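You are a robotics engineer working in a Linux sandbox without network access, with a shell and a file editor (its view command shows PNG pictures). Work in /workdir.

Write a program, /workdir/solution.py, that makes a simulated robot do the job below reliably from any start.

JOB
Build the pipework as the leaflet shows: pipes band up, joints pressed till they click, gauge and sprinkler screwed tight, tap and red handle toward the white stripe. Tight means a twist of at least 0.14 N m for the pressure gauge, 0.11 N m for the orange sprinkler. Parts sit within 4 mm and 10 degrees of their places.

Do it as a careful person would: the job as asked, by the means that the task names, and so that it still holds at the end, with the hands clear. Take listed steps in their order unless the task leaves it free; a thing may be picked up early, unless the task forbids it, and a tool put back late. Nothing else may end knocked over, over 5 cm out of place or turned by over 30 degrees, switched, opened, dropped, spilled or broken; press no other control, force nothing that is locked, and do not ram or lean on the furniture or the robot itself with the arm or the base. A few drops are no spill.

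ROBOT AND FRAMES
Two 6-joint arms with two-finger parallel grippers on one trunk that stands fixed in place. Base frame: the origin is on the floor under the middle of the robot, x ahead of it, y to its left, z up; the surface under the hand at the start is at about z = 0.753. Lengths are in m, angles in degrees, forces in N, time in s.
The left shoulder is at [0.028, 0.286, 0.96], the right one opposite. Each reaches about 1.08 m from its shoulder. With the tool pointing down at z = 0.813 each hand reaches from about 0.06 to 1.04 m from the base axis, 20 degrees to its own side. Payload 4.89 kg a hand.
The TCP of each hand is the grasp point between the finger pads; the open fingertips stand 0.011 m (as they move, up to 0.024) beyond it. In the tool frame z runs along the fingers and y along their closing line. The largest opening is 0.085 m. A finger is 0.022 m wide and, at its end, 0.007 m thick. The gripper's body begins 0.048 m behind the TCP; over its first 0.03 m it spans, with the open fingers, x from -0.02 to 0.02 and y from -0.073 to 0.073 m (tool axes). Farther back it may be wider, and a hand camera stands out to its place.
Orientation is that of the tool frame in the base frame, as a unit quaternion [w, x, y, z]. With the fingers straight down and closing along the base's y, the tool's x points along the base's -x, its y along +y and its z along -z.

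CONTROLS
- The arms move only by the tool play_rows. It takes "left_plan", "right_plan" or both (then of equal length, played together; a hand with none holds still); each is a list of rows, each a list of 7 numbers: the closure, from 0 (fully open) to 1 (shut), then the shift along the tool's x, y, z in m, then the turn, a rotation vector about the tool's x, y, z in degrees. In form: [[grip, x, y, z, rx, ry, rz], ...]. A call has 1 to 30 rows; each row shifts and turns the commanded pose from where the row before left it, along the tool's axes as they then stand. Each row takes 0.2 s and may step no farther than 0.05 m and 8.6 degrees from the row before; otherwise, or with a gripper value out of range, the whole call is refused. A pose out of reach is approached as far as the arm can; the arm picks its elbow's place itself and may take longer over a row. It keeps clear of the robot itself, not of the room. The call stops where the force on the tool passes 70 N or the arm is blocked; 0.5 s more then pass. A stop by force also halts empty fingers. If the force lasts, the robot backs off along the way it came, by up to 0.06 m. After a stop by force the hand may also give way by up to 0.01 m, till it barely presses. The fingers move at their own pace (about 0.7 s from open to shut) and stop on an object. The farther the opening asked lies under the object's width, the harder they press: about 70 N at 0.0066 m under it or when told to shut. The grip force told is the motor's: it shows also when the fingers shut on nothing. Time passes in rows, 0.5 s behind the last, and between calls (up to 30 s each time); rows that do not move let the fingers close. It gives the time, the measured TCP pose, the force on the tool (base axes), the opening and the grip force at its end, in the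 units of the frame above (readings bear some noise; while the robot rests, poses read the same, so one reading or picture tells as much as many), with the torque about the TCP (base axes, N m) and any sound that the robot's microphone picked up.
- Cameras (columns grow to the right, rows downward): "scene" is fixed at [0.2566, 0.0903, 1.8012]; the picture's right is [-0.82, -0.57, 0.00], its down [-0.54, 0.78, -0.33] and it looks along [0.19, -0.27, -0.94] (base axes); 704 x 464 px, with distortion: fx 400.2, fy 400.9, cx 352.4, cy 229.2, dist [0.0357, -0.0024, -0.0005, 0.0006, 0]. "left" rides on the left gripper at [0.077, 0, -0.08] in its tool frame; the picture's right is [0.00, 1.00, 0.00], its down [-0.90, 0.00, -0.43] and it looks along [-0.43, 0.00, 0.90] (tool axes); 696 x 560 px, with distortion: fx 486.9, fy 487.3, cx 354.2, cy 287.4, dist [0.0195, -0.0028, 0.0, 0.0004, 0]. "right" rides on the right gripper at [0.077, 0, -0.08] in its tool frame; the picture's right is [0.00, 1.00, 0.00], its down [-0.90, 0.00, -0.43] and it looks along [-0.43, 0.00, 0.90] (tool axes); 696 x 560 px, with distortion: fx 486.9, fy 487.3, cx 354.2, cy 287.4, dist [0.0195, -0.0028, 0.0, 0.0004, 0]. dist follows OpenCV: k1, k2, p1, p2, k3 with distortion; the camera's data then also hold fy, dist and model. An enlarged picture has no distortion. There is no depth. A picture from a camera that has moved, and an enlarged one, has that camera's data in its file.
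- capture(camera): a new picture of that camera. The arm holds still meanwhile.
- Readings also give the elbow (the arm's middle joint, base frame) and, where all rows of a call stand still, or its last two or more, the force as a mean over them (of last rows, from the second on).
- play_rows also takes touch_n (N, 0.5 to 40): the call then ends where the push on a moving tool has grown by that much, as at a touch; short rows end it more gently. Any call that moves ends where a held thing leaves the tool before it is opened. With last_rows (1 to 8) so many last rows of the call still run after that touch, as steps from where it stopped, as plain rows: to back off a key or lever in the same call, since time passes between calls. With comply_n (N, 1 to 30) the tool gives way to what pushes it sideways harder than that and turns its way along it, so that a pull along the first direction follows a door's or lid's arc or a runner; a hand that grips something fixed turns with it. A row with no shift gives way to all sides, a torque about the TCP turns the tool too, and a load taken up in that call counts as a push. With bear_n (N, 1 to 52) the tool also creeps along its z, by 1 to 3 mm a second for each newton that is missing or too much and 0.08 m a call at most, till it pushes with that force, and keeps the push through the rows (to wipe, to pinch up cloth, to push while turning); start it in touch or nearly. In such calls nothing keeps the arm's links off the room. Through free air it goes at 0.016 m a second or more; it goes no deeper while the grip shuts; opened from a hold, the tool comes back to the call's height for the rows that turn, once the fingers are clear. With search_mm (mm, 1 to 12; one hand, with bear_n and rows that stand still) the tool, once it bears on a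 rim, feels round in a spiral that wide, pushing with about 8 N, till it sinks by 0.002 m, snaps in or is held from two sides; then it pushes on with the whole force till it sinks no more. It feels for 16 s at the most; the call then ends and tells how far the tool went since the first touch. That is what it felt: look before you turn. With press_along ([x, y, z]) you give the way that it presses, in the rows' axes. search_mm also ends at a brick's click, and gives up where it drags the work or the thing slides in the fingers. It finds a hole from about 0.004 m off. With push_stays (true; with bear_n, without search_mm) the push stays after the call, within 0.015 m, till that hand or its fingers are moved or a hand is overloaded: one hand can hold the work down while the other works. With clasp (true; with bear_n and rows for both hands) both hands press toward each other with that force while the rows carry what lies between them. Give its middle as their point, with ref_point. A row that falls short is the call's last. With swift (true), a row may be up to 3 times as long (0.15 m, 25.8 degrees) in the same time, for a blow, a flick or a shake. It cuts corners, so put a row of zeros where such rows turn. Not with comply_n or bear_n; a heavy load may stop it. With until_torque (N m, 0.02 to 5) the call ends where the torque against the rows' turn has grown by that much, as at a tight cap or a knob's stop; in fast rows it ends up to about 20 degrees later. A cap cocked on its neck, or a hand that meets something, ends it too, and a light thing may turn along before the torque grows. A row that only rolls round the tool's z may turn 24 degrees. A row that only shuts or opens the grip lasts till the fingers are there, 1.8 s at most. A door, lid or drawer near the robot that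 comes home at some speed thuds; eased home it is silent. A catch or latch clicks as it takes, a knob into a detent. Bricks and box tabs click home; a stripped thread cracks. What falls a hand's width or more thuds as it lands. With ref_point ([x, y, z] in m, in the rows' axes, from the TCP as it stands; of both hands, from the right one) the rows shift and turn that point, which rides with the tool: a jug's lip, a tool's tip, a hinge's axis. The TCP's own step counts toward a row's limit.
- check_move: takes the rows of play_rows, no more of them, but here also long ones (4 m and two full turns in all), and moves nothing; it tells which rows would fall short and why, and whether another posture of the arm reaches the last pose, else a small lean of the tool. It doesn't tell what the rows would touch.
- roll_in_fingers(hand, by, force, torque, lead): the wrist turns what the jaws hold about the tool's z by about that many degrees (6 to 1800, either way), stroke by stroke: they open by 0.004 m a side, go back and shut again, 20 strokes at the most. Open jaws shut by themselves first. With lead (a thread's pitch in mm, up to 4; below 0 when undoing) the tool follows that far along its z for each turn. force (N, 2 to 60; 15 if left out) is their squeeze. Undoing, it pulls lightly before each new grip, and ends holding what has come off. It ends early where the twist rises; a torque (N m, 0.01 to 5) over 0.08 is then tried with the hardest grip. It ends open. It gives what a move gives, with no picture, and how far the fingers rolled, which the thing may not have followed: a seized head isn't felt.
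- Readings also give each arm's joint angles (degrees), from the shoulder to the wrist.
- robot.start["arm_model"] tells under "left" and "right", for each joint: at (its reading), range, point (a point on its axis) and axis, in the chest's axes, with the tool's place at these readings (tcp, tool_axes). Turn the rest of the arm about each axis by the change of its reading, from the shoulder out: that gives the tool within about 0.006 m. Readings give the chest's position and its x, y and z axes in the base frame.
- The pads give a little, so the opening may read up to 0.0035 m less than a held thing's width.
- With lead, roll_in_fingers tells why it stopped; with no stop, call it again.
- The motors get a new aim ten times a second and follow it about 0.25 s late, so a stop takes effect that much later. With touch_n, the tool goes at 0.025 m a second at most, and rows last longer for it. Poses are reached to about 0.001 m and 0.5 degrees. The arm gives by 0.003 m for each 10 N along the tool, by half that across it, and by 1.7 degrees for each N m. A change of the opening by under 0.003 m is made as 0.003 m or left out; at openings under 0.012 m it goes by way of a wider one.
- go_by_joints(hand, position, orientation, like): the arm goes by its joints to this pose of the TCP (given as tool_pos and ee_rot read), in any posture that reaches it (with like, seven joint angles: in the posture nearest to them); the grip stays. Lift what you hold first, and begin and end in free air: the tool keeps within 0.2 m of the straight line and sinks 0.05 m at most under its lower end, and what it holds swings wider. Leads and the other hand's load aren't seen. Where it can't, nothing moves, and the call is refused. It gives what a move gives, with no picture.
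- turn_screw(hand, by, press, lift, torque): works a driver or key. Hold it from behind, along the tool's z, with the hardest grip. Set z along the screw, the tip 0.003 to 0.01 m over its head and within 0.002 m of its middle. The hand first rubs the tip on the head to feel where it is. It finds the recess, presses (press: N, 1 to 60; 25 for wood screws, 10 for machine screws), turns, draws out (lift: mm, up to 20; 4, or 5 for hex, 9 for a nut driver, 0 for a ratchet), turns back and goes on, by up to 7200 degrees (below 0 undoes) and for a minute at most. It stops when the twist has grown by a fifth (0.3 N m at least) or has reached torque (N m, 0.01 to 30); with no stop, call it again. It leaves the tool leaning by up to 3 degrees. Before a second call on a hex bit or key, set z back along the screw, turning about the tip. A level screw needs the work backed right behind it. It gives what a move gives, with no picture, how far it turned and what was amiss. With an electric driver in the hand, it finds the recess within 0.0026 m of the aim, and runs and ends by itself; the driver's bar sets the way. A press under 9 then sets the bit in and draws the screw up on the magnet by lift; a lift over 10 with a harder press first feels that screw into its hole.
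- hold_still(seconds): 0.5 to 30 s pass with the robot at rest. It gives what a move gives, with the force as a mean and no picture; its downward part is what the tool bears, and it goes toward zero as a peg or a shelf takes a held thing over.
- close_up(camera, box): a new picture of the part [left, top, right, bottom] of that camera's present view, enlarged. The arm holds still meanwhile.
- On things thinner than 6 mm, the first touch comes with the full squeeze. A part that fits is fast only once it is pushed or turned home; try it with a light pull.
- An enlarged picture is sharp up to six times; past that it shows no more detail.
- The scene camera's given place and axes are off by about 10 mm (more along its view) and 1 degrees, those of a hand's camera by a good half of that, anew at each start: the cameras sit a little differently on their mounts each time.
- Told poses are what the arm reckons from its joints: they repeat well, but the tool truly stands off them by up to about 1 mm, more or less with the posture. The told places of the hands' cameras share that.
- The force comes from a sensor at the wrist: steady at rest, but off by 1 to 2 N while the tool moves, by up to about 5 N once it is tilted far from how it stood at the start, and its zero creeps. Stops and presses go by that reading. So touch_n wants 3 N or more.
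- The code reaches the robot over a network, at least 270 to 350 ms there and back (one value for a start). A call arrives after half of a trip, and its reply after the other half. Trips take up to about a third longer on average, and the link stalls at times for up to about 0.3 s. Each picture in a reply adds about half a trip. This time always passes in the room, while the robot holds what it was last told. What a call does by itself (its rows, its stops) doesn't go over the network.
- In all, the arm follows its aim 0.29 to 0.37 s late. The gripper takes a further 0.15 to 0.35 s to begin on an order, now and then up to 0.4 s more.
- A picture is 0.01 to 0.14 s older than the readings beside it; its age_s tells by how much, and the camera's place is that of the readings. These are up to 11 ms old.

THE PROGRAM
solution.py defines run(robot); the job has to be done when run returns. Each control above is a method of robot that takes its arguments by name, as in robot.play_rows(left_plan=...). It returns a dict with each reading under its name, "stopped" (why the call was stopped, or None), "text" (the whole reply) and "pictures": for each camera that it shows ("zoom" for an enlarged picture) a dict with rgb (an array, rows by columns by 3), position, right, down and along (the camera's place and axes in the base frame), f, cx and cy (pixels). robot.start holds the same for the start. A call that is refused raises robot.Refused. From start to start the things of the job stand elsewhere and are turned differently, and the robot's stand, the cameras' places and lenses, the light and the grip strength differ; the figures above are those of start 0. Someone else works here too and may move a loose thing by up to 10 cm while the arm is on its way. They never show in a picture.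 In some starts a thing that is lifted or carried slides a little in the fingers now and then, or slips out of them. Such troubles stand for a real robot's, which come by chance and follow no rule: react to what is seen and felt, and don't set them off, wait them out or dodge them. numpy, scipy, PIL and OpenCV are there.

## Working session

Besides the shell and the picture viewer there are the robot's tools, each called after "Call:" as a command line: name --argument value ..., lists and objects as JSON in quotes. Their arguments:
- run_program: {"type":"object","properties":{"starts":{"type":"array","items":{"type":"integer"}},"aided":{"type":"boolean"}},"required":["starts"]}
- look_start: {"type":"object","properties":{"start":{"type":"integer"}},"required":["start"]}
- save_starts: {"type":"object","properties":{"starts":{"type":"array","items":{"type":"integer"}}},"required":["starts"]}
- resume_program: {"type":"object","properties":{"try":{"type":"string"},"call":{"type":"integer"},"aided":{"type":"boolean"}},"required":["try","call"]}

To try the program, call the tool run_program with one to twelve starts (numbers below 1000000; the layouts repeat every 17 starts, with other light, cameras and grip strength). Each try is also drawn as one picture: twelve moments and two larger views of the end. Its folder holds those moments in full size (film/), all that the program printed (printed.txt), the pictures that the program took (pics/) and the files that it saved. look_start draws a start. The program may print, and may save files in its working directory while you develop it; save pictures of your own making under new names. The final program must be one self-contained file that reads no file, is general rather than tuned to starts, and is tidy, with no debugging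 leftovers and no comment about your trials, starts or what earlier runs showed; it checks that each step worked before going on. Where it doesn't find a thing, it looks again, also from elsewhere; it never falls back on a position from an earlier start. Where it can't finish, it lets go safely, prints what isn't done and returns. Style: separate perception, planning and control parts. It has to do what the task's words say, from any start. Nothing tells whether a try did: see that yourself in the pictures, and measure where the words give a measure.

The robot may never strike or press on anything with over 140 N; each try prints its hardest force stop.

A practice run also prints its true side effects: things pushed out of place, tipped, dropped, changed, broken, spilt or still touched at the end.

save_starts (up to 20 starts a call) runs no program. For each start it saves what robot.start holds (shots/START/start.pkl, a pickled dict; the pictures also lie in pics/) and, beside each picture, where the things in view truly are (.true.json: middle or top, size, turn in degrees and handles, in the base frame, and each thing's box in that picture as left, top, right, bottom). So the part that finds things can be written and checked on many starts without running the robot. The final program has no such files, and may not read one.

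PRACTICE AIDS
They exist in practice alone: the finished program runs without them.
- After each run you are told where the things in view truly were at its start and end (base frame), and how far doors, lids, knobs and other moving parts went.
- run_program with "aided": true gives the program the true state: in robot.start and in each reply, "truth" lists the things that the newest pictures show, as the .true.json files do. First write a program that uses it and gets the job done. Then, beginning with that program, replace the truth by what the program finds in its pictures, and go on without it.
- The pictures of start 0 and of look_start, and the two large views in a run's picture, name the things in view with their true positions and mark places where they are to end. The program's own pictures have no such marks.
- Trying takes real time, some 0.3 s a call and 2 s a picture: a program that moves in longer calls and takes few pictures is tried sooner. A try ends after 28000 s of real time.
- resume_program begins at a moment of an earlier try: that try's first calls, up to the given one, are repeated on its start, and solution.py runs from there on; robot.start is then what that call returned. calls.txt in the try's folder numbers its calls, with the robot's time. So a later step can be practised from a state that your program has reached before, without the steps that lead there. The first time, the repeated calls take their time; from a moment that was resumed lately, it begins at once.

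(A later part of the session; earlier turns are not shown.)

```bash
cd /workdir && cat src/0* src/10_geometry.py src/20_parts.py src/25_body.py 2>/dev/null
```

```text
import functools
import itertools
import re
from dataclasses import dataclass

import cv2
import numpy as np
from scipy.spatial.transform import Rotation

# ======================================================================================
# Geometry
# ======================================================================================

MM = 0.001
X, Y, Z = np.eye(3)


def unit(v):
    v = np.asarray(v, float)
    return v / np.maximum(np.linalg.norm(v, axis=-1, keepdims=True), 1e-12)


def frame(rotation=None, position=(0, 0, 0)):
    pose = np.eye(4)
    if rotation is not None:
        pose[:3, :3] = rotation
    pose[:3, 3] = position
    return pose


def shift(v):
    return frame(None, v)


def turn(axis, degrees):
    return frame(cv2.Rodrigues(unit(axis) * np.radians(degrees))[0])


def turn_about(point, axis, degrees):
    return shift(point) @ turn(axis, degrees) @ shift(-np.asarray(point))


def inverse(pose):
    return frame(pose[:3, :3].T, -pose[:3, :3].T @ pose[:3, 3])


def apply(pose, points):
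    return np.asarray(points) @ pose[:3, :3].T + pose[:3, 3]


def angle_between(a, b):
    return float(np.degrees(np.arccos(np.clip(unit(a) @ unit(b), -1, 1))))


def swing(a, b):
    """The shortest turn that takes direction a to direction b."""
    axis = np.cross(unit(a), unit(b))
    if np.linalg.norm(axis) < 1e-9:
        axis = np.cross(a, X if abs(unit(a)[0]) < 0.9 else Y)
    return turn(axis, angle_between(a, b))


def rotation_vector(rotation):
    return Rotation.from_matrix(rotation[:3, :3]).as_rotvec(degrees=True)


def gap(a, b):
    """Distance and angle between two poses."""
    step = inverse(a) @ b
    return np.linalg.norm(step[:3, 3]), np.linalg.norm(rotation_vector(step))


def heading(v):
    return float(np.degrees(np.arctan2(v[1], v[0])))


def wrap(degrees):
    return (degrees + 180) % 360 - 180


def spread(length, step):
    """Evenly spaced fractions that sample a length about every step."""
    count = max(1, int(round(length / step)))
    return (np.arange(count) + 0.5) / count


def ray_spans(origins, directions, low, high):
    """Where rays enter and leave an axis-aligned box."""
    slope = 1 / np.where(np.abs(directions) < 1e-9, 1e-9, directions)
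    a, b = (low - origins) * slope, (high - origins) * slope
    return np.maximum(np.minimum(a, b).max(1), 0), np.maximum(a, b).min(1)


class Solid:
    """A simple body with its own frame. Edges are rows of point, tangent and outward."""

    pose = np.eye(4)

    def to_local(self, points):
        return (points - self.pose[:3, 3]) @ self.pose[:3, :3]

    def to_parent(self, rows):
        rows = rows @ self.pose[:3, :3].T
        rows[:, 0] += self.pose[:3, 3]
        return rows


class Box(Solid):
    """A block given by its x, y and z ranges in mm."""

    def __init__(self, x, y, z, colour=None, pose=np.eye(4)):
        low, high = np.sort(np.array([x, y, z], float), axis=1).T * MM
        self.pose, self.half, self.colour = pose @ shift((low + high) / 2), (high - low) / 2, colour

    def corners(self):
        return apply(self.pose, self.half * list(itertools.product((-1, 1), repeat=3)))

    def distance(self, points):
        beyond = np.abs(self.to_local(points)) - self.half
        return np.linalg.norm(np.maximum(beyond, 0), axis=-1) + np.minimum(beyond.max(-1), 0)

    def hides(self, points, eye):
        start = self.to_local(points)
        enter, leave = ray_spans(start, self.to_local(eye) - start, -self.half, self.half)
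        return enter < np.minimum(leave, 1)

    def edges(self, eye, step):
        eye, axes, rows = self.to_local(eye), np.eye(3), [np.zeros((0, 3, 3))]
        for along, a, b in ((0, 1, 2), (1, 0, 2), (2, 0, 1)):
            for sa, sb in itertools.product((-1, 1), repeat=2):
                facing = sa * eye[a] > self.half[a] or sb * eye[b] > self.half[b]
                sliver = self.half[along] < MM or (sb < 0 and self.half[b] < MM)
                if facing and not sliver:
                    outward = sa * axes[a] + sb * axes[b]
                    places = 2 * spread(2 * self.half[along], step)[:, None] - 1
                    points = (outward + places * axes[along]) * self.half
                    rows.append(np.stack(np.broadcast_arrays(points, axes[along], outward), 1))
        return self.to_parent(np.concatenate(rows))

    def surface(self, step):
        axes, rows = np.eye(3), []
        for normal, a, b in ((0, 1, 2), (1, 0, 2), (2, 0, 1)):
            u, v = np.meshgrid(*[2 * spread(2 * self.half[k], step) - 1 for k in (a, b)])
            face = u.reshape(-1, 1) * axes[a] + v.reshape(-1, 1) * axes[b]
            for outward in (axes[normal], -axes[normal]):
                rows.append(np.stack(np.broadcast_arrays((face + outward) * self.half, outward), 1))
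        rows = self.to_parent(np.concatenate(rows))
        return rows, [self.colour] * len(rows)


class Lathe(Solid):
    """A turned body. Its outline (radius, height in mm, and a colour where that changes)
    runs up the outside and back down the inside."""

    CELL, BORDER = 0.2 * MM, 12 * MM

    def __init__(self, outline, origin=(0, 0, 0), axis=Z):
        self.pose = shift(np.array(origin) * MM) @ swing(Z, axis)
        self.starts = np.array([vertex[:2] for vertex in outline], float) * MM
        self.ends = np.roll(self.starts, -1, axis=0)
        self.normals = unit(self.ends - self.starts) @ np.array([[0, -1], [1, 0]])
        self.colours = list(itertools.accumulate(
            (vertex[2] if len(vertex) > 2 else None for vertex in outline), lambda a, b: b or a))
        radius, top = self.starts.max(0)
        self.low = np.array([-radius, -radius, self.starts[:, 1].min()])
        self.high = np.array([radius, radius, top])
        self.corner = np.array([0, self.low[2] - self.BORDER])
        size = ((np.array([radius, top]) + self.BORDER - self.corner) / self.CELL).astype(int)
        section = np.zeros(size[::-1], np.uint8)
        cv2.fillPoly(section, [np.round((self.starts - self.corner) / self.CELL).astype(int)], 1)
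        self.field = self.CELL * (cv2.distanceTransform(1 - section, cv2.DIST_L2, 5)
                                  - cv2.distanceTransform(section, cv2.DIST_L2, 5))

    def local_distance(self, local):
        column = np.hypot(local[..., 0], local[..., 1]) / self.CELL + 0.5
        row = (local[..., 2] - self.corner[1]) / self.CELL + 0.5
        near_row = np.clip(row, 0, self.field.shape[0] - 1)
        near_column = np.minimum(column, self.field.shape[1] - 1)
        beyond = np.hypot(row - near_row, column - near_column) * self.CELL
        return self.field[near_row.astype(int), near_column.astype(int)] + beyond

    def distance(self, points):
        return self.local_distance(self.to_local(points))

    def hides(self, points, eye):
        start = self.to_local(points)
        way = unit(self.to_local(eye) - start)
        enter, leave = ray_spans(start, way, self.low, self.high)
        hidden = enter < leave
        if hidden.any():
            span = (leave - enter)[hidden]
            reach = enter[hidden, None] + span[:, None] * spread(span.max(), 1.3 * MM)
            samples = start[hidden, None] + reach[..., None] * way[hidden, None]
            hidden[hidden] = (self.local_distance(samples) < -0.2 * MM).any(1)
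        return hidden

    @staticmethod
    def ring(radius, step):
        angles = 2 * np.pi * spread(2 * np.pi * radius, step)
        return np.stack([np.cos(angles), np.sin(angles), 0 * angles], 1)

    def edges(self, eye, step):
        eye, rows = self.to_local(eye), [np.zeros((0, 3, 3))]
        for k in range(len(self.starts)):
            rows += self.crease(k, eye, step) + self.flanks(k, eye, step)
        return self.to_parent(np.concatenate(rows))

    def crease(self, k, eye, step):
        """The circle at one corner of the outline, where it can show as an edge."""
        (radius, height), before, after = self.starts[k], self.normals[k - 1], self.normals[k]
        if radius < MM:
            return []
        radial = self.ring(radius, step)
        sight = np.stack([radial @ eye - radius, np.full(len(radial), eye[2] - height)], 1)
        sharp = before @ after < 0.5 or self.colours[k] != self.colours[k - 1]
        shows = (np.logical_or if sharp else np.logical_xor)(sight @ before > 0, sight @ after > 0)
        radial, outward = radial[shows], unit(before + after)
        return [np.stack([radius * radial + height * Z, radial[:, [1, 0, 2]] * (-1, 1, 0),
                          outward[0] * radial + outward[1] * Z], 1)]

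    def flanks(self, k, eye, step):
        """The two silhouette lines of one outer band of the outline."""
        start, end, normal = self.starts[k], self.ends[k], self.normals[k]
        length = np.linalg.norm(end - start)
        if normal[0] < 0.3 or length < 0.6 * step:
            return []
        cosine = (normal @ start - normal[1] * eye[2]) / (normal[0] * np.hypot(*eye[:2]) + 1e-9)
        if abs(cosine) >= 1:
            return []
        line, rows = start + spread(length, step)[:, None] * (end - start), []
        for sign in (-1, 1):
            angle = np.arctan2(eye[1], eye[0]) + sign * np.arccos(cosine)
            plane = np.array([[np.cos(angle), np.sin(angle), 0], Z])
            rows.append(np.stack(np.broadcast_arrays(line, (end - start) / length, normal), 1) @ plane)
        return rows

    def surface(self, step):
        rows, colours = [], []
        for start, end, normal, colour in zip(self.starts, self.ends, self.normals, self.colours):
            if max(start[0], end[0]) == 0:
                continue
            for fraction in spread(np.linalg.norm(end - start), step):
                radius, height = start + fraction * (end - start)
                radial = self.ring(radius, step)
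                rows.append(np.stack([radius * radial + height * Z,
                                      normal[0] * radial + normal[1] * Z], 1))
                colours += [colour] * len(radial)
        return self.to_parent(np.concatenate(rows)), colours


class Shape:
    """A rigid thing made of solids, with points spread over its skin. Faint solids show no edges."""

    def __init__(self, *solids, faint=(), step=2.5 * MM):
        self.solids, self.distinct, self.step = solids + faint, solids, step
        skins = [solid.surface(step) for solid in self.solids]
        rows = np.concatenate([rows for rows, _ in skins])
        exposed = self.distance(rows[:, 0] + 0.5 * MM * rows[:, 1]) > 0
        self.points, self.normals = rows[exposed, 0], rows[exposed, 1]
        self.colours = np.concatenate([colours for _, colours in skins])[exposed]
        self.middle = (self.points.min(0) + self.points.max(0)) / 2
        self.radius = np.linalg.norm(self.points - self.middle, axis=1).max()
        self.height = self.points[:, 2].max()
        self.round = len(self.solids) == 1 and isinstance(solids[0], Lathe)

    def distance(self, points):
        return np.min([solid.distance(points) for solid in self.solids], axis=0)

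    def hides(self, points, eye):
        return np.any([solid.hides(points, eye) for solid in self.solids], axis=0)

    def edges(self, eye, step):
        """The edges that can be seen from eye, all in the shape's frame."""
        rows = np.concatenate([solid.edges(eye, step) for solid in self.distinct])
        return rows[~self.hides(rows[:, 0] + 0.5 * MM * rows[:, 2], eye)]
# ======================================================================================
# The kit and the leaflet's plan (sizes in mm; a part's z is up as it is built in)
# ======================================================================================

OUTLETS = (-112.5, -37.5, 37.5, 112.5)
OUTLET_HEIGHT = 62.6


def rod(radius, start, end, colour):
    way = np.subtract(end, start)
    length = np.linalg.norm(way)
    return Lathe([(0, 0, colour), (radius, 0), (radius, length), (0, length)], start, way)


def mouth(colour):
    """The bevelled lower end with which a fitting slips over a pipe."""
    return [(11, 2.3, "bevel"), (13.2, 0, colour), (14.5, 0)]


def dome(radius, height):
    return [(radius * a, height + radius * b) for a, b in ((1, 0), (0.866, 0.5), (0.5, 0.866), (0, 1))]


def header_shape():
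    solids = [Box((-149.6, 149.6), (-54.7, 54.7), (3.4, 9.6), "blue"),
              Box((-146.4, 146.4), (-51.3, -32.7), (9.1, 9.9), "white")]
    for x in OUTLETS:
        solids += [rod(14.6, (x - 27, 0, 30), (x + 27, 0, 30), "grey"),
                   Lathe([(0, 30, "grey"), (14.6, 30), (14.6, OUTLET_HEIGHT), (11, OUTLET_HEIGHT, "bore"),
                          (11, 44.6), (0, 44.6)], (x, 0, 0))]
    return Shape(*solids, step=5 * MM)


def pipe_shape(length, band):
    return Shape(Lathe([(8.8, 0, "grey"), (10.8, 0.5), (10.8, length - 32, band),
                        (10.8, length - 20, "grey"), (10.8, length - 0.5), (8.8, length, "bore")]))


HEADER = header_shape()
PIPE_BOARD = Shape(Box((-110, 110), (-90, 90), (0, 10.3), "wood"),
                   Box((-100, 100), (-80, 80), (10.3, 26.6), "wood"), step=6 * MM)
FITTINGS_BOARD = Shape(Box((-110, 110), (-120, 120), (0.5, 10.3), "wood"), step=6 * MM,
                       faint=(Box((-91, -49), (-26, 16), (10, 23.5), "wood"),
                              rod(10, (-70, 75, 10), (-70, 75, 28), "wood"),
                              rod(14.6, (65, 85, 10), (65, 85, 31), "wood"),
                              rod(10, (65, 85, 31), (65, 85, 47), "wood"),
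                              rod(7, (65, 25, 10), (65, 25, 50), "wood")))
RISER = Shape(Lathe([(5.5, 0, "white"), (7.8, 0), (7.8, 62, "brass"), (7.8, 75), (5.8, 75, "bevel")]),
              step=2 * MM)
CAP = Shape(Lathe([*mouth("grey"), (14.5, 20.5), (10.5, 26), (0, 26, "bore"), (0, 18), (11, 18)]))
SOCKET = Shape(Lathe([*mouth("grey"), (14.5, 16), (15.4, 18), (15.4, 26.2), (13.7, 26.2, "brass"),
                      (13.7, 38), (10.5, 38, "bevel"), (10.5, 18, "bore")]))
REDUCER = Shape(Lathe([*mouth("white"), (14.5, 18.2), (11.5, 27.2), (11.5, 44), (10.2, 44, "bevel"),
                       (8, 41.8, "bore"), (8, 22), (11, 18)]))
SPRINKLER = Shape(Lathe([(8, 0, "orange"), (14.6, 0), (14.6, 15.5), (7, 19.5), (4.4, 20), (4.4, 27.7),
                         (14, 33), (14, 33.6), (0, 36), (0, 12), (8, 12)]))
GAUGE = Shape(Lathe([(0, 0, "brass"), (10, 0), (10, 12), (13, 12), (13, 17, "black"), (21, 17.5),
                     (22.5, 20), (22.5, 38.2), (20.3, 39, "white"), (0, 39)]))
VALVE = Shape(Lathe([*mouth("white"), (14.5, 18.5), (18, 23), (18, 39), (14.5, 43.5), (14.5, 62),
                     (11, 62, "bore")]),
              rod(7.5, (0, -14, 31), (0, -27, 31), "white"),
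              Box((-4.5, 4.5), (-36.2, -26.5), (6.2, 55.2), "red"))
TAP = Shape(Lathe([*mouth("grey"), *dome(14.5, 33), (0, 18, "bore"), (11, 18)]),
            Lathe([(0, -8, "grey"), (12, -4), (14.6, 0), (14.6, 25.8, "mint"), (14.6, 33.6), (11.5, 33.6),
                   (11.5, 45.3), (14.2, 50.3), (14.2, 70.2), (10.5, 76.5), (8.8, 76.5), *dome(8.8, 84)],
                  (0, 0, 33), -Y),
            Lathe([(0, 33, "mint"), (11.3, 33), (11.3, 52), (12.8, 54), (12.8, 57), (8.5, 57, "green"),
                   (8, 68), (0, 71)], (0, -60.5, 0)),
            Box((-3.8, 3.8), (-85, -36), (63.3, 72.1), "green"),
            Lathe([(0, -8.8, "mint"), (4.4, -7.6), (7.6, -4.4), (8.8, 0), *dome(8.8, 12.2)],
                  (0, -84, 33), (0, -11, -5)),
            Lathe([(0, 0, "mint"), (7, 0), (8, 10), (9.8, 10), (9.8, 15), (8.8, 16), *dome(8.8, 28)],
                  (0, -105.5, -4.6), (0, 0.31, 1)), step=3 * MM)


def place(x, y, z):
    return shift(np.array([x, y, z]) * MM)


@dataclass(frozen=True, eq=False)
class Part:
    name: str
    shape: Shape
    board: str  # the board that it is stocked on
    holders: list  # where it may stand on that board
    base: str  # what it goes on
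    rim: np.ndarray  # where its foot meets that base, in the base's frame
    tip_height: float  # where the fingertips end when it is taken from above
    waist: tuple  # where it is taken when it lies
    depth: float = 18  # how far it goes past the rim
    twist: float = 0  # the twist that makes it tight, in N m, if it is screwed on

    @property
    def seat(self):
        return self.rim @ place(0, 0, -self.depth)


def pipe(band, length, base, rim):
    return Part(f"{band} pipe", pipe_shape(length, band), "pipe board", PIPE_HOLES, base, rim,
                length - 30, (0, 0, length - 28))


def outlet(number):
    return place(OUTLETS[number], 0, OUTLET_HEIGHT)


FIXTURES = {"header": HEADER, "pipe board": PIPE_BOARD, "fittings board": FITTINGS_BOARD}
PIPE_HOLES = [place(x, y, 11.3) for x in (-70, 0, 70) for y in (-50, 50)]

# The leaflet's steps. In the header's frame the stripe, the handle and the spout are all toward -y.
STEPS = [
    [pipe("red", 80, "header", outlet(0)), pipe("blue", 70, "header", outlet(1)),
     pipe("green", 110, "header", outlet(2)), pipe("black", 95, "header", outlet(3))],
    [Part("valve", VALVE, "fittings board", [place(-70, 75, 13)], "red pipe", place(0, 0, 80), 45, (0, 0, 31)),
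     Part("socket", SOCKET, "fittings board", [], "blue pipe", place(0, 0, 70), 8, (0, 0, 18)),
     Part("reducer", REDUCER, "fittings board", [], "green pipe", place(0, 0, 110), 27, (0, 0, 14.5)),
     Part("cap", CAP, "fittings board", [place(-70, -80, 11.3)], "black pipe", place(0, 0, 95), 4, (0, 0, 14))],
    [Part("gauge", GAUGE, "fittings board", [place(-70, -5, 12)], "socket", place(0, 0, 38), 18, (0, 0, 27),
          depth=12.4, twist=0.14)],
    [pipe("yellow", 60, "valve", place(0, 0, 62)),
     Part("riser", RISER, "pipe board", PIPE_HOLES, "reducer", place(0, 0, 44), 45, (0, 0, 47), depth=16)],
    [Part("sprinkler", SPRINKLER, "fittings board", [], "riser", place(0, 0, 75), 3, (0, 0, 14.5),
          depth=11, twist=0.11)],
    [Part("tap", TAP, "fittings board", [place(65, 85.3, 31.6)], "yellow pipe", place(0, 0, 60), 8,
          (0, -60.5, 66))],
]
PARTS = [part for step in STEPS for part in step]
# ======================================================================================
# The robot's body
# ======================================================================================

FULL_OPENING = 85 * MM
CAMERA_PLACE = np.array([0.077, 0, -0.08])
CAMERA_SIGHT = unit([-0.43, 0, 0.903])
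CAMERA_PITCH = angle_between(CAMERA_SIGHT, Z)


def pointing_down(yaw, pitch=0.0):
    """A tool orientation; at yaw 0 the camera is on the robot's side of the fingers."""
    return turn(Z, yaw) @ turn(Y, 180 + pitch)


def fingertip_reach(opening):
    """How far the fingertips stand beyond the TCP; they swing on links as they close."""
    return np.sqrt(0.057 ** 2 - (opening / 2 - 0.0045) ** 2) - 0.032


@functools.cache
def pad_solids(opening_mm):
    inner, tip = opening_mm / 2, fingertip_reach(opening_mm * MM) / MM
    return [Box((-11, 11), (side * inner, side * (inner + 7.2)), (tip - 37.5, tip)) for side in (-1, 1)]


@functools.cache
def hand_solids(opening_mm):
    """Pads, linkage, palm, camera and wrist as blocks in the tool frame."""
    inner, tip = opening_mm / 2, fingertip_reach(opening_mm * MM) / MM
    solids = list(pad_solids(opening_mm))
    for side in (-1, 1):
        solids += [Box((-8, 8), (side * (inner + 5), side * (inner + 14)), (tip - 45, tip - 7)),
                   Box((-16, 16), (side * (inner + 1), side * (inner + 16)), (tip - 56, tip - 38)),
                   Box((-14, 14), (side * (inner + 16), side * (inner + 33)), (tip - 62, tip - 46)),
                   Box((-19, 19), (side * 0.7 * inner, side * (0.6 * inner + 49)), (-55, tip - 56))]
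    span = 66 + 0.2 * inner
    return solids + [Box((-20, 20), (-span, span), (-100, -48)),
                     Box((-54, 40), (-40, 40), (-170, -84)),
                     Box((40, 99), (-16, 16), (-125, -76)),
                     Box((-44, 44), (-44, 44), (-300, -170))]


class Linkage:
    """Where an arm's joints lie for a tool pose, with the elbow up and the wrist outward."""

    def __init__(self, model, chest):
        _, shoulder, _, elbow, wrist, knuckle, _ = np.array(model["point"]) + chest
        across = np.array(model["axis"][1])
        self.root = np.array(model["point"][0]) + chest
        self.upper = np.linalg.norm(elbow - self.root)
        self.fore = np.linalg.norm(wrist - elbow)
        self.offset = (knuckle - wrist) @ across
        to_tool = np.array(model["tcp"]) + chest - knuckle
        self.outward = abs(to_tool @ model["axis"][5])
        self.stem = abs(to_tool @ model["axis"][6])

    def plane(self, position, direction):
        """The hand's root, the arm's forward and sideways directions, and the wrist's axis."""
        hub = position - self.stem * direction
        away = hub - self.root
        lean = np.arcsin(np.clip(self.offset / np.hypot(*away[:2]), -1, 1))
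        forward, aside, _ = turn(Z, heading(away) - np.degrees(lean))[:3, :3].T
        return hub, forward, aside, unit(np.cross(direction, aside))

    def roll(self, pose):
        """The last joint's angle."""
        axis = self.plane(pose[:3, 3], pose[:3, 2])[3]
        return float(np.degrees(np.arctan2(axis @ pose[:3, 1], -axis @ pose[:3, 0])))

    def pose(self, position, direction, roll):
        back = -self.plane(position, direction)[3]
        return frame(np.c_[back, np.cross(direction, back), direction], position) @ turn(Z, roll)

    def joints(self, pose):
        """Elbow, wrist, knuckle and the hand's root, or None outside the comfortable range."""
        hub, forward, aside, axis = self.plane(pose[:3, 3], pose[:3, 2])
        knuckle = hub - self.outward * axis
        wrist = knuckle - self.offset * aside
        out, up = (wrist - self.root) @ forward, wrist[2] - self.root[2]
        span = np.hypot(out, up)
        if (out < 0.16 or span > self.upper + self.fore - 0.025
                or abs(pose[:3, 2] @ aside) > 0.88 or abs(self.roll(pose)) > 168):
            return None
        rise = np.arctan2(up, out) + np.arccos(
            (self.upper ** 2 + span ** 2 - self.fore ** 2) / (2 * self.upper * span))
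        elbow = self.root + self.upper * (np.cos(rise) * forward + np.sin(rise) * Z)
        return np.array([elbow, wrist, knuckle, hub])

    def between(self, start, end, fractions):
        """Poses on a straight path that keeps the last joint off its ends."""
        rolls = self.roll(start), self.roll(end)
        return [self.pose(start[:3, 3] + f * (end[:3, 3] - start[:3, 3]),
                          unit(start[:3, 2] + f * (end[:3, 2] - start[:3, 2])),
                          rolls[0] + f * (rolls[1] - rolls[0])) for f in fractions]
```

```bash
cd /workdir && cat src/30_vision.py src/35_search.py
```

```text
# ======================================================================================
# Perception: pictures, and fitting shapes to their edges
# ======================================================================================


@dataclass(eq=False)
class Thing:
    name: str
    shape: Shape
    pose: np.ndarray

    @property
    def middle(self):
        return apply(self.pose, self.shape.middle)

    @property
    def axis(self):
        return self.pose[:3, 2]

    @property
    def points(self):
        return apply(self.pose, self.shape.points)

    def at(self, pose):
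        return Thing(self.name, self.shape, pose)

    def distance(self, points):
        return self.shape.distance(apply(inverse(self.pose), points))

    def hides(self, points, eye):
        way = unit(points - eye)
        to_middle = self.middle - eye
        hidden = to_middle @ to_middle - (way @ to_middle) ** 2 < (self.shape.radius + 3 * MM) ** 2
        if hidden.any():
            back = inverse(self.pose)
            hidden[hidden] = self.shape.hides(apply(back, points[hidden]), apply(back, eye))
        return hidden


class Mount:
    """How a camera truly sits, relative to its told place, and how it shows the table's colour."""

    def __init__(self):
        self.error, self.table_hue = np.eye(4), np.array([0, -0.09, 5.0], np.float32)

    def balance(self, views):
        """Take the commonest pale colour in the middle of the views as the table's."""
        hues = np.concatenate([hue_of(view.tone[200:420:4, ::4].reshape(-1, 3)) for view in views])
        for width in (0.17, 0.1, 0.05):
            near = np.linalg.norm((hues - self.table_hue) / (width, width, 0.8), axis=1) < 1
            if near.any():
                self.table_hue = np.median(hues[near], axis=0)


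class View:
    """One picture with its camera model, and the hand that was in front of it."""

    def __init__(self, picture, mount, tool, opening):
        axes = np.array([picture["right"], picture["down"], picture["along"]], float).T
        self.told = frame(Rotation.from_matrix(axes).as_matrix(), picture["position"])
        self.mount, self.tool, self.opening_mm = mount, tool, round(opening / MM, 1)
        self.lens = np.array([[picture["f"], 0, picture["cx"]],
                              [0, picture.get("fy", picture["f"]), picture["cy"]], [0, 0, 1]])
        self.focal = np.diag(self.lens)[:2]
        raw = np.ascontiguousarray(picture["rgb"], np.uint8)
        self.size = np.array(raw.shape[1::-1])
        straight, _ = cv2.initUndistortRectifyMap(self.lens, np.array(picture.get("dist", [0.0] * 5), float),
                                                  None, self.lens, raw.shape[1::-1], cv2.CV_32FC2)
        rgb = cv2.remap(raw, straight, None, cv2.INTER_CUBIC, borderMode=cv2.BORDER_REPLICATE)
        self.tone = np.log(cv2.GaussianBlur(rgb.astype(np.float32), (0, 0), 0.7) + 40)

    @property
    def pose(self):
        return self.told @ self.mount.error

    @property
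    def eye(self):
        return self.pose[:3, 3]

    def project(self, points):
        seen = apply(inverse(self.pose), points) @ self.lens.T
        return seen[..., :2] / np.maximum(seen[..., 2:], 1e-3)

    def contains(self, pixels, border=7):
        return ((pixels > border) & (pixels < self.size - 1 - border)).all(-1)

    def sees(self, points, others):
        seen = self.contains(self.project(points))
        for other in others:
            seen[seen] = ~other.hides(points[seen], self.eye)
        points, eye = apply(inverse(self.tool), points), apply(inverse(self.tool), self.eye)
        for solid in hand_solids(self.opening_mm)[:10]:
            seen[seen] = ~solid.hides(points[seen], eye)
        return seen

    def outline(self, thing, others, step=None):
        """The visible edge points of a thing and their tangents, in the thing's frame."""
        rows = thing.shape.edges(apply(inverse(thing.pose), self.eye), step or 0.7 * thing.shape.step)
        return rows[self.sees(apply(thing.pose, rows[:, 0] + 0.5 * MM * rows[:, 2]), others), :2]

    def across(self, points, tangents):
        """Pixels of edge points, and the picture directions across those edges."""
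        pixels = self.project(points)
        along = unit(self.project(points + 0.5 * MM * tangents) - pixels)
        return pixels, along[:, ::-1] * (1, -1)

    def nearest_edges(self, pixels, normals, reach):
        """How far along each normal the likeliest edge lies, and how clear it is (0 to 1)."""
        taps = np.arange(-np.ceil(reach) - 2, np.ceil(reach) + 3)
        line = pixels[:, None] + taps[:, None] * normals[:, None]
        aside = (normals[:, ::-1] * (1.5, -1.5))[:, None]
        left, middle, right = (sample(self.tone, line + k * aside) for k in (-1, 0, 1))
        profile = (left + middle + right) / 3
        slope = np.linalg.norm(profile[:, 2:] - profile[:, :-2], axis=2)
        before, here, after = slope[:, :-2], slope[:, 1:-1], slope[:, 2:]
        askew = np.linalg.norm(right - left, axis=2)[:, 2:-2]
        clarity = here ** 2 / (here ** 2 + 2 * askew ** 2 + 0.06 ** 2) * (here >= before) * (here > after)
        offsets = taps[2:-2] + 0.5 * (after - before) / np.maximum(2 * here - before - after, 1e-6)
        best = np.argmax(clarity * np.exp(-(taps[2:-2] / reach) ** 2), 1)[:, None]
        return np.take_along_axis(offsets, best, 1)[:, 0], np.take_along_axis(clarity, best, 1)[:, 0]


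def sample(image, pixels):
    """Picture values at a (rows, columns, 2) array of pixel places."""
    return cv2.remap(image, np.asarray(pixels, np.float32), None, cv2.INTER_LINEAR,
                     borderMode=cv2.BORDER_REPLICATE)


def hue_of(tones):
    """Logarithms of red to green, of blue to green, and of the brightness."""
    levels = np.log(np.exp(tones) - 32)
    return np.c_[levels[:, ::2] - levels[:, 1:2], levels.max(1)]


def edge_equations(view, thing, outline, reach, guide=None):
    """Linear equations that tie a small move of the thing, or of the camera, to the edges that
    the view shows. A guide, the thing's pose in the camera's frame, stands in for those edges."""
    points = apply(thing.pose, outline[:, 0])
    pixels, normals = view.across(points, outline[:, 1] @ thing.pose[:3, :3].T)
    seen = apply(inverse(view.pose), points)
    reach = float(np.clip(reach * view.focal[0] / np.median(seen[:, 2]), 1.5, 30))
    offsets, clarity = view.nearest_edges(pixels, normals, reach)
    if guide is not None:
        offsets = ((view.project(apply(view.pose @ guide, outline[:, 0])) - pixels) * normals).sum(1)
        clarity = np.ones_like(clarity)
    pull = normals * view.focal / seen[:, 2:]
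    pull = np.c_[pull, -(pull * seen[:, :2]).sum(1) / seen[:, 2]]
    of_camera = -np.c_[pull, np.cross(seen, pull)]
    pull = pull @ view.pose[:3, :3].T
    of_thing = np.c_[pull, np.cross(points - thing.middle, pull)]
    return of_thing, of_camera, np.clip(offsets, -60, 60), clarity, np.full(len(points), 0.4 * reach)


def solve_robustly(jacobian, offsets, clarity, scale, stiffness, drift):
    """A step that explains the offsets, discounting outliers and held back by a prior."""
    step = np.zeros(jacobian.shape[1])
    for tightness in (0.6, 1.0, 1.5):
        weights = clarity / (1 + (tightness * (offsets - jacobian @ step) / scale) ** 2)
        weighted = jacobian.T * weights
        step = np.linalg.solve(weighted @ jacobian + stiffness, weighted @ offsets - stiffness @ drift)
    return step


def nudge(step, centre):
    return shift(centre + step[:3]) @ frame(cv2.Rodrigues(step[3:])[0]) @ shift(-centre)


def leeway(across, height, tilt, spin):
    """Prior stiffness of a pose that may be off by so many mm and degrees."""
    return np.diag(np.r_[np.array([across, across, height]) * MM, np.radians([tilt, tilt, spin])] ** -2)


FREE, STANDING = leeway(4, 4, 8, 8), leeway(4, 4, 0.001, 8)
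WIDE, COARSE, FINE = (9, 8, 7, 6, 5, 5, 4, 4, 3, 3, 2, 1), (5, 4, 3, 2.5, 2, 1.5, 1, 1), (2, 1.5, 1, 0.7, 0.7)


def fit(thing, views, others=(), stiffness=FREE, reaches=COARSE):
    """The thing, moved so that its edges lie on those in the views."""
    first = thing
    for round_, reach in enumerate(reaches):
        if round_ % 2 == 0:
            outlines = [(view, view.outline(thing, others)) for view in views]
        terms = [edge_equations(view, thing, outline, reach * MM)
                 for view, outline in outlines if len(outline) > 5]
        if not terms:
            break
        jacobian, _, *measured = (np.concatenate(column) for column in zip(*terms))
        drift = np.r_[thing.middle - first.middle, np.radians(rotation_vector(thing.pose @ inverse(first.pose)))]
        step = solve_robustly(jacobian, *measured, stiffness, drift)
        if thing.shape.round:
            step[3:] -= (step[3:] @ thing.axis) * thing.axis
        thing = thing.at(nudge(step, thing.middle) @ thing.pose)
    return thing
# ======================================================================================
# Perception: searching pictures for a shape, and judging what was found
# ======================================================================================

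# Logarithms of red to green, blue to green and brightness, each relative to the table top.
HUES = {"grey": (-0.04, 0.08, -0.3), "white": (-0.01, 0.05, 0.05), "black": (0, 0.02, -1.15),
        "bore": (-0.03, 0.04, -1.2), "wood": (0.14, -0.2, -0.4), "brass": (0.22, -0.55, -0.55),
        "orange": (0.66, -0.75, -0.05), "red": (1.0, -0.06, -0.35), "yellow": (0.16, -1.0, -0.5),
        "green": (-0.65, -0.36, -0.4), "mint": (-0.34, -0.19, -0.2), "blue": (-0.4, 0.48, -0.4)}
DIRECTIONS = 8


def likeness(colour, hues):
    """How well picture hues match a colour, 0 to 1."""
    expected = np.array(HUES[colour], np.float32)
    width = (0.15 if colour in ("bore", "black") else 0.05) + 0.27 * np.hypot(*expected[:2])
    return np.exp(-0.5 * (((hues - expected) / np.float32([width, width, 0.55])) ** 2).sum(-1))


def agreement(thing, views, others=()):
    """How well the views bear out a thing's edges and colours (0 to 1); None if it is out of sight."""
    edges, colours, hues = [], [], []
    points, normals = thing.points, thing.shape.normals @ thing.pose[:3, :3].T
    for view in views:
        outline = view.outline(thing, others)
        facing = np.flatnonzero((unit(view.eye - points) * normals).sum(1) > 0.25)
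        facing = facing[view.sees(points[facing] + MM * normals[facing], [thing, *others])]
        if len(outline) > 12 and len(facing) > 12:
            _, _, offsets, clarity, scale = edge_equations(view, thing, outline, 1.5 * MM)
            edges.append(clarity * np.exp(-(0.7 * offsets / scale) ** 2))
            colours.append(thing.shape.colours[facing])
            hues.append(hue_of(sample(view.tone, view.project(points[facing])[None])[0]) - view.mount.table_hue)
    if sum(map(len, edges)) < 40:
        return None
    colours, hues = np.concatenate(colours), np.concatenate(hues)
    matches = [likeness(colour, hues[colours == colour]).mean()
               for colour in HUES if (colours == colour).sum() > 8] or [0.5]
    return float(np.concatenate(edges).mean() * np.sqrt(np.sqrt(np.mean(matches) * min(matches))))


@functools.cache
def sketch(shape, azimuth, elevation):
    """A few of the edges, and of the skin points of each colour, that show from one direction."""
    eye = shape.middle + 0.35 * (turn(Z, azimuth) @ turn(Y, -elevation))[:3, 0]
    shuffled = np.random.default_rng(0).permutation
    facing = shuffled(np.flatnonzero((unit(eye - shape.points) * shape.normals).sum(1) > 0.3))[:400]
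    facing = facing[~shape.hides(shape.points[facing] + MM * shape.normals[facing], eye)]
    skin = {colour: shape.points[facing[shape.colours[facing] == colour][:14]] for colour in HUES}
    return (shuffled(shape.edges(eye, 1.4 * shape.step))[:70],
            {colour: points for colour, points in skin.items() if len(points) > 5})


class Overhead:
    """A view redrawn as a map of a level plane, with its edges split by direction."""

    def __init__(self, view, low, high, level, cell):
        self.eye, self.low, self.level, self.cell = view.eye, low[:2], level, cell
        x, y = np.meshgrid(np.arange(low[0], high[0], cell), np.arange(low[1], high[1], cell))
        pixels = view.project(np.dstack([x, y, np.full_like(x, level)]))
        blur = 0.4 * cell * view.focal[0] / (view.eye[2] - level)
        tone = sample(cv2.GaussianBlur(view.tone, (0, 0), blur), pixels)
        fingers = np.zeros(view.size[::-1], np.uint8)
        for solid in hand_solids(view.opening_mm)[:10]:
            corners = view.project(apply(view.tool, solid.corners())).astype(np.int32)
            cv2.fillConvexPoly(fingers, cv2.convexHull(corners), 1)
        self.unseen = (~view.contains(pixels, 2) | (sample(fingers, pixels) > 0)).ravel()
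        self.width, self.hue, self.colours = x.shape[1], hue_of(tone.reshape(-1, 3)) - view.mount.table_hue, {}
        dy, dx = (slope.reshape(-1, 3) for slope in np.gradient(tone, axis=(0, 1)))
        xx, xy, yy = (dx * dx).sum(1), (dx * dy).sum(1), (dy * dy).sum(1)
        angles = np.arange(DIRECTIONS, dtype=np.float32)[:, None] * np.pi / DIRECTIONS
        along = np.cos(angles) ** 2 * xx + np.sin(2 * angles) * xy + np.sin(angles) ** 2 * yy
        self.edges = (xx + yy - along) / (xx + yy + 3 * along + 0.05 ** 2)
        self.edges[:, self.unseen] = 0.3

    def places(self, points):
        drop = (self.eye[2] - self.level) / np.maximum(self.eye[2] - points[..., 2:], MM)
        return (self.eye[:2] + (points[..., :2] - self.eye[:2]) * drop - self.low) / self.cell

    def index(self, places):
        return np.round(places).astype(np.int32) @ np.int32([1, self.width])

    def colour(self, name):
        if name not in self.colours:
            self.colours[name] = np.where(self.unseen, np.float32(0.4), likeness(name, self.hue))
        return self.colours[name]

    def match(self, shape, pose, middles):
        """How well the shape, turned as in pose, matches with its middle at each of some nearby places."""
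        sight = apply(inverse(pose), self.eye) - shape.middle
        azimuth, elevation = heading(sight), 90 - angle_between(sight, Z)
        centre = self.places(apply(pose, shape.middle))
        if shape.round:
            pose, azimuth = pose @ turn(Z, azimuth), 0
        edges, skin = sketch(shape, 20 * round(azimuth / 20), 6 * round(elevation / 6))
        starts = self.index(self.places(middles))[:, None]
        places = self.places(apply(pose, edges[:, 0]))
        along = self.places(apply(pose, edges[:, 0] + MM * edges[:, 1])) - places
        layers = np.round(np.arctan2(along[:, 1], along[:, 0]) * DIRECTIONS / np.pi).astype(int) % DIRECTIONS
        outline = self.edges.take(starts + self.index(places - centre) + layers * len(self.hue), mode="clip")
        matches = [self.colour(name).take(starts + self.index(self.places(apply(pose, points)) - centre),
                                          mode="clip").mean(1) for name, points in skin.items()]
        return outline.mean(1) * np.sqrt(np.mean(matches, axis=0))


def scan(thing, turns, spots, views, others=(), count=1):
    """The likeliest few poses of a thing that rests, turned in one of some ways, on one of the spots."""
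    shape = thing.shape
    heights = [-apply(rotation, shape.points - shape.middle)[:, 2].min() for rotation in turns]
    margin, level = 1.5 * shape.radius + 0.03, np.median(spots[:, 2]) + np.median(heights)
    maps = [Overhead(view, spots.min(0) - margin, spots.max(0) + margin, level, grain(shape) / 2) for view in views]
    seen = np.array([view.sees(spots + np.median(heights) * Z, others) for view in views])
    tile_size = (45 * grain(shape), 45 * grain(shape), 5 * MM)
    tiles = np.unique((spots - spots.min(0)) // tile_size, axis=0, return_inverse=True)[1].ravel()
    scores = np.zeros((len(turns), len(spots)))
    for tile in range(tiles.max() + 1):
        for overhead, visible in zip(maps, seen):
            here = np.flatnonzero((tiles == tile) & visible)
            for k, (rotation, height) in enumerate(zip(turns, heights) if len(here) else ()):
                middles = spots[here] + height * Z
                pose = shift(middles.mean(0)) @ rotation @ shift(-shape.middle)
                scores[k, here] += overhead.match(shape, pose, middles)
    scores /= seen.sum(0) + 0.3
    found, axes = [], np.array([rotation[:3, 2] for rotation in turns])
    for _ in range(count):
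        k, spot = np.unravel_index(scores.argmax(), scores.shape)
        found.append(thing.at(shift(spots[spot] + heights[k] * Z) @ turns[k] @ shift(-shape.middle)))
        alike = axes @ axes[k] > 0.75 if shape.round else [gap(turns[k], other)[1] < 40 for other in turns]
        scores[np.ix_(alike, np.linalg.norm(spots - spots[spot], axis=1) < 0.7 * shape.radius)] = 0
    return found


def grain(shape):
    """How finely a search for the shape has to step."""
    return max(3 * MM, shape.radius / 22)


def spins(shape, rotation=np.eye(4)):
    """A rotation turned about the vertical in steps fine enough for a search."""
    lever = shape.radius * (np.hypot(*rotation[:2, 2]) if shape.round else 1)
    return [turn(Z, 360 * f) @ rotation for f in spread(2 * np.pi * lever, 2.7 * grain(shape))]


def resting_turns(shape):
    """The ways in which a part may stand, lean or lie."""
    if shape.round:
        leans = [turn(X, tilt) for tilt in ((0, 22, 70, 93, 112, 160, 180) if shape.height < 0.05 else (0, 90))]
    else:
        leans = [np.eye(4)] + [turn(X, 90) @ turn(Z, roll) for roll in (-115, -90, -65, 65, 90, 115, 180)]
    return [rotation for lean in leans for rotation in spins(shape, lean)]


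def grid(centre, reach, step):
    """Points on a level rectangle about a centre."""
    x, y = np.meshgrid(*[np.arange(-half, half + step / 2, step) for half in np.broadcast_to(reach, 2)])
    return centre + np.c_[x.ravel(), y.ravel(), np.zeros(x.size)]


def best_of(things, views, others=()):
    """Of several guesses, the one that the views bear out best, and how well; None if all are out of sight."""
    scored = [(agreement(thing, views, others), thing) for thing in things]
    return max((entry for entry in scored if entry[0] is not None), key=lambda entry: entry[0], default=(None, None))


def sight(thing, view):
    """Where a roughly known level thing seems to be in one view of a camera that is not yet calibrated."""
    turns = [turn(Z, angle) @ frame(thing.pose[:3, :3]) for angle in (-4, -2, 0, 2, 4)]
    spots = [grid(thing.pose[:3, 3] + rise * MM * Z, 0.04, 3 * MM) for rise in range(-27, 28, 9)]
    return fit(scan(thing, turns, np.concatenate(spots), [view])[0], [view], (), STANDING / 10, WIDE)


def find_table_edge(views, centre, outward):
    """The clearest long line on the table's level that lies outward of a centre: a point and its normal."""
    maps = [Overhead(view, centre - 0.7, centre + 0.7, centre[2], 4 * MM) for view in views]
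    distances, along, lines = np.arange(0.2, 0.5, 3 * MM), np.linspace(-0.18, 0.3, 60), []
    for angle in np.arange(-14, 14, 0.7):
        normal, tangent, _ = turn(Z, heading(outward) + angle)[:3, :3].T
        points = centre + distances[:, None, None] * normal + along[:, None] * tangent
        layer = round(heading(tangent) * DIRECTIONS / 180) % DIRECTIONS
        cells = maps[0].index(maps[0].places(points))
        seen = np.array([~overhead.unseen[cells] for overhead in maps])
        clarity = np.array([overhead.edges[layer][cells] for overhead in maps])
        scores = (clarity * seen).sum((0, 2)) / (seen.sum((0, 2)) + 25)
        lines.append((scores.max(), centre + distances[scores.argmax()] * normal, normal))
    return max(lines, key=lambda line: line[0])


def calibrate(things, views):
    """Fit roughly known level things together with the mount of the camera that took the views."""
    mount, count = views[0].mount, len(things)
    stiffness = np.diag(np.r_[np.tile(np.diag(STANDING) / 10, count), np.diag(leeway(4, 8, 0.4, 0.4))])
    sightings = []
    for (k, thing), view in itertools.product(enumerate(things), views):
        if view.sees(thing.points[::20], ()).mean() > 0.6:
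            sightings.append((k, view, inverse(view.pose) @ sight(thing, view).pose))
    for round_, reach in enumerate((20, 10, 6, 4, 3, 2, 1.5, 1, 1, 1, 1, 1)):
        if round_ % 3 == 0:
            outlines = [view.outline(things[k], ()) for k, view, _ in sightings]
        terms = []
        for (k, view, guide), outline in zip(sightings, outlines):
            of_thing, of_camera, *measured = edge_equations(view, things[k], outline, reach * MM,
                                                            guide if round_ < 3 else None)
            terms.append((np.c_[np.kron(np.eye(count)[k], of_thing), of_camera], *measured))
        drift = np.r_[np.zeros(6 * count), mount.error[:3, 3], np.radians(rotation_vector(mount.error))]
        step = solve_robustly(*(np.concatenate(column) for column in zip(*terms)), stiffness, drift)
        things = [thing.at(nudge(own, thing.middle) @ thing.pose) for thing, own in zip(things, step.reshape(-1, 6))]
        mount.error = mount.error @ nudge(step[-6:], np.zeros(3))
    return things
```

```bash
cd /workdir && cat src/60_arm.py exp.py; cat meas.py data.py
```

```text
# ======================================================================================
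# Control: one arm
# ======================================================================================


class Setback(Exception):
    """A step did not work as planned; it may work when tried afresh."""


class Arm:
    """Moves one hand, and keeps its latest readings and the pose it was last told."""

    GIVE = 0.42 * MM

    def __init__(self, robot, side):
        self.robot, self.side, self.mount = robot, side, Mount()
        self.linkage = Linkage(robot.start["arm_model"][side], np.array(robot.start["chest position"]))
        self.closure, self.load, self.clicked = 0.0, None, False
        self.read(robot.start)
        self.aim = self.pose

    def read(self, reply):
        side = self.side
        rotation = Rotation.from_quat(np.roll(reply[f"{side}_ee_rot"], -1)).as_matrix()
        self.pose = frame(rotation, reply[f"{side}_tool_pos"])
        self.opening = reply[f"{side}_width"]
        self.force = np.array(reply.get(f"{side}_mean force", reply[f"{side}_force"]))
        self.torque = np.array(reply[f"{side}_wrist_torque"])
        self.stopped = reply["stopped"] or ""
        self.clicked |= bool(re.search("snap|click", str(reply.get("heard", ""))))

    @property
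    def position(self):
        return self.pose[:3, 3]

    def play(self, poses, **options):
        """Send the hand through the poses, a row each. False if that was cut short."""
        for first in range(0, len(poses), 30):
            rows = []
            for pose in poses[first:first + 30]:
                step = inverse(self.aim) @ pose
                rows.append([self.closure, *step[:3, 3].tolist(), *rotation_vector(step).tolist()])
                self.aim = pose
            self.read(self.robot.play_rows(**{f"{self.side}_plan": rows}, **options))
            if self.stopped:
                self.aim = self.pose
                return False
        return True

    def glide(self, start, end, stride):
        """Row poses from start to end that speed up and slow down gently."""
        swing_angle = angle_between(start[:3, 2], end[:3, 2])
        angle = abs(self.linkage.roll(end) - self.linkage.roll(start)) + swing_angle
        for count in itertools.count(max(1, int(angle / 30))):
            time = np.arange(1, count + 1) / count
            poses = self.linkage.between(start, end, time - 0.06 * np.sin(2 * np.pi * time))
            steps = np.array([gap(a, b) for a, b in zip([start] + poses, poses)])
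            if (steps.max(0) <= (stride, 8.4)).all():
                return poses

    def move(self, *targets, stride=0.048, exact=False, **options):
        """Go through free air; exact takes out what the arm lags at the end."""
        poses = [pose for start, end in zip((self.aim, *targets), targets)
                 for pose in self.glide(start, end, stride)]
        arrived = self.play(poses + poses[-1:], **options)
        self.aim = self.pose
        distance, angle = gap(self.pose, targets[-1])
        if not arrived or distance > 8 * MM or angle > 3:
            raise Setback(f"the {self.side} hand fell short ({self.stopped or 'out of reach'})")
        if exact and (distance > 0.35 * MM or angle > 0.3):
            self.move(targets[-1])

    def rest(self, rows=2, **options):
        return self.play([self.aim] * rows, **options)

    def set_opening(self, opening):
        self.closure = float(np.clip(1 - opening / FULL_OPENING, 0, 1))
        self.rest(1)

    def look(self):
        picture = self.robot.capture(camera=self.side)["pictures"][self.side]
        return View(picture, self.mount, self.pose, self.opening)
import pickle,contextlib
def view_pose(target,dist,yaw,pitch):
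    R=pointing_down(yaw,pitch); return shift(np.array(target)-R[:3,:3]@(CAMERA_PLACE+dist*CAMERA_SIGHT))@R
def run(robot):
    with open('log.txt','w') as f, contextlib.redirect_stdout(f): run2(robot)
def run2(robot):
    T={t['name']:t for t in robot.start['truth']};LOG=[]
    L,R=Arm(robot,'left'),Arm(robot,'right')
    print(L.position,R.position)
    def shot(a,tag,pose=None):
        if pose is not None:
            j=a.linkage.joints(pose)
            if j is None: print(a.side,tag,'no ik');return
            try: a.move(pose)
            except Setback as e: print(tag,e)
        r=robot.capture(camera=a.side);T.update({t['name']:t for t in r['truth']})
        LOG.append(dict(tag=tag,side=a.side,tool=a.pose,w=a.opening,pic=r['pictures'][a.side]))
    def cal(a):
        H=np.array(T['pipe header']['centre']);h=heading(H-a.linkage.root)
        for yaw,pitch,d in ((-100,0,.33),(-30,-12,.3),(30,25,.27),(100,0,.33)):
            shot(a,'cal',view_pose(H,d,h+yaw,pitch))
    R.move(shift([0.36,-0.28,1.2])@pointing_down(0))
    for t,p in (([0.6,0.4],25),([0.6,0.15],25),([0.85,0.05],-5)): shot(L,'survey',view_pose([*t,0.753],0.55 if p>0 else 0.63,0,p))
    cal(L)
    P=np.array(T['pipe board']['centre'])
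    for yaw,pitch in ((-40,0),(40,0),(0,30)): shot(L,'pipes',view_pose(P,0.36,yaw,pitch))
    L.set_opening(0.022);shot(L,'pads');L.set_opening(0.045);shot(L,'pads')
    L.move(shift([0.36,0.45,1.2])@pointing_down(0))
    for t,p in (([0.55,-0.25],25),([0.6,-0.05],25),([0.85,-0.15],-5)): shot(R,'survey',view_pose([*t,0.753],0.55 if p>0 else 0.63,0,p))
    cal(R)
    F=np.array(T['fittings board']['centre'])+[-0.04,0,0]
    for yaw,pitch in ((-75,0),(-15,-5),(0,25),(-130,5)): shot(R,'fit',view_pose(F,0.38,yaw,pitch))
    pickle.dump((LOG,T,robot.start),open('log.pkl','wb'))
from lib import *
import pickle
View.rgb=property(lambda v:np.clip(np.exp(v.tone)-40,0,255).astype(np.uint8),lambda v,x:None)
def campose(p): 
    u,_,vt=np.linalg.svd(np.array([p['right'],p['down'],p['along']]).T); return frame(u@vt,p['position'])
def proj(p,P,corr=np.eye(4)):
    q=apply(inverse(campose(p)@corr),P);x=q[...,0]/q[...,2];y=q[...,1]/q[...,2]
    k1,k2,p1,p2,k3=p.get('dist',np.zeros(5));r2=x*x+y*y;g=1+k1*r2+k2*r2*r2
    return np.stack([p['cx']+p['f']*(x*g+2*p1*x*y+p2*(r2+2*x*x)),p['cy']+p.get('fy',p['f'])*(y*g+p1*(r2+2*y*y)+2*p2*x*y)],-1)
def rect(p,o,a,b,ra,rb,sc,corr=np.eye(4),g=10,gam=.7):
    A,B=np.meshgrid(np.arange(ra[0],ra[1],1/sc),np.arange(rb[1],rb[0],-1/sc))
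    uv=proj(p,np.array(o)+MM*(A[...,None]*a+B[...,None]*b),corr).astype(np.float32)
    im=cv2.remap(p['rgb'][...,::-1].copy(),uv[...,0],uv[...,1],cv2.INTER_CUBIC);im=(255*(im/255.)**gam).astype(np.uint8)
    ov=im.copy()
    for x in range(int(np.ceil(ra[0]/g))*g,int(ra[1]),g):
        c=int((x-ra[0])*sc);cv2.line(ov,(c,0),(c,9999),(0,255,255) if x else (0,0,255),1)
    for y in range(int(np.ceil(rb[0]/g))*g,int(rb[1]),g):
        c=int((rb[1]-y)*sc);cv2.line(ov,(0,c),(9999,c),(0,255,255) if y else (0,0,255),1)
    im=cv2.addWeighted(im,.7,ov,.3,0)
    for x in range(int(np.ceil(ra[0]/g))*g,int(ra[1]),g): cv2.putText(im,str(x),(int((x-ra[0])*sc)+1,10),0,.35,(255,0,255),1)
    for y in range(int(np.ceil(rb[0]/g))*g,int(rb[1]),g): cv2.putText(im,str(y),(0,int((rb[1]-y)*sc)-1),0,.35,(255,0,255),1)
    return im
def tile(ims,cols):
    rows=[]
    for k in range(0,len(ims),cols):
        r=ims[k:k+cols];h=max(i.shape[0] for i in r)
        rows.append(np.hstack([np.pad(i,((0,h-i.shape[0]),(0,2),(0,0))) for i in r]))
    w=max(r.shape[1] for r in rows)
    return np.vstack([np.pad(r,((0,2),(0,w-r.shape[1]),(0,0))) for r in rows])
def truthof(s):
    import json
    T={}
    for c in ['scene','left','right']:
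        for t in json.load(open(f'/workdir/shots/{s}/pics/000_{c}.true.json'))['things']: T[t['name']]=t
    return T
def draw(v,things,sc=1,crop=None,others=None):
    im=cv2.resize((255*(v.rgb[...,::-1]/255.)**.75).astype(np.uint8),None,fx=sc,fy=sc,interpolation=cv2.INTER_CUBIC)
    for t in things:
        o=v.outline(t,[x for x in things if x is not t] if others is None else others)
        for u in v.project(apply(t.pose,o[:,0])): cv2.circle(im,tuple(int(k) for k in np.round(((u+.5)*sc-.5)*4)),3,(255,0,255),-1,cv2.LINE_AA,2)
    if crop is not None:
        u=(v.project(crop[0])*sc).astype(int);h=crop[1]
        im=np.pad(im,((h,h),(h,h),(0,0)));u=np.clip(u,0,np.array(im.shape[1::-1])-2*h);im=im[u[1]:u[1]+2*h,u[0]:u[0]+2*h]
    return im
def cost(t,views,others=()):
    e=[];
    for v in views:
        o=v.outline(t,others)
        if len(o)>5:
            _,_,off,cl,sc=edge_equations(v,t,o,1*MM);e.append(cl*np.exp(-(off/1.0)**2))
    return np.concatenate(e).mean()
from meas import *
import glob
STARTS=[0,1,2,20,4,5,6,7,8,9,10,11,12,13,14,15,16]
def load(s):
    d=glob.glob(f'/workdir/runs/01[23]_start{s}')[0]
    LOG,T,start=pickle.load(open(d+'/log.pkl','rb'))
    M={'left':Mount(),'right':Mount()}
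    V=[]
    for e in LOG:
        v=View(e['pic'],M[e['side']],e['tool'],e['w']);v.tag=e['tag'];v.side=e['side'];V.append(v)
    return V,T,start
def tpose(t,z=None): return shift([*t['centre'][:2],t['foot_top_z'][0] if z is None else z])@turn(Z,t['yaw'])
def fixtures(T): return [Thing(n,s,tpose(T[n])) for n,s in (('pipe header',HEADER),('pipe board',PIPE_BOARD),('fittings board',FITTINGS_BOARD))]
def p6(E): return np.round(np.r_[E[:3,3]/MM,rotation_vector(E)],2)
np.set_printoptions(suppress=True,linewidth=200,precision=3)
def shapes():
    import lib
    return {'red-banded pipe':pipe_shape(80,'red'),'blue-banded pipe':pipe_shape(70,'blue'),'green-banded pipe':pipe_shape(110,'green'),'black-banded pipe':pipe_shape(95,'black'),'yellow-banded pipe':pipe_shape(60,'yellow'),
 'thin riser pipe':RISER,'white stop valve':VALVE,'elbow tap':TAP,'pressure gauge':GAUGE,'pipe end cap':CAP,'threaded socket':SOCKET,'white reducer':REDUCER,'orange sprinkler':SPRINKLER}
SH=shapes()
def tthing(t):
    sh=SH[t['name']];R=turn(Z,t['yaw'])@turn(X,t['tilt'] if t['tilt']>3 else 0)
    return Thing(t['name'],sh,shift(t['centre'])@R@shift(-sh.middle))
def loadcal(s):
    V,T,st=load(s);C=pickle.load(open('/workdir/cal.pkl','rb'))[s]
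    for v in V: v.mount.error=C[v.side]
    H,PB,FB=fixtures(T)
    return V,T,[H.at(C['H']),PB.at(C['PB']),FB.at(C['FB'])]
```

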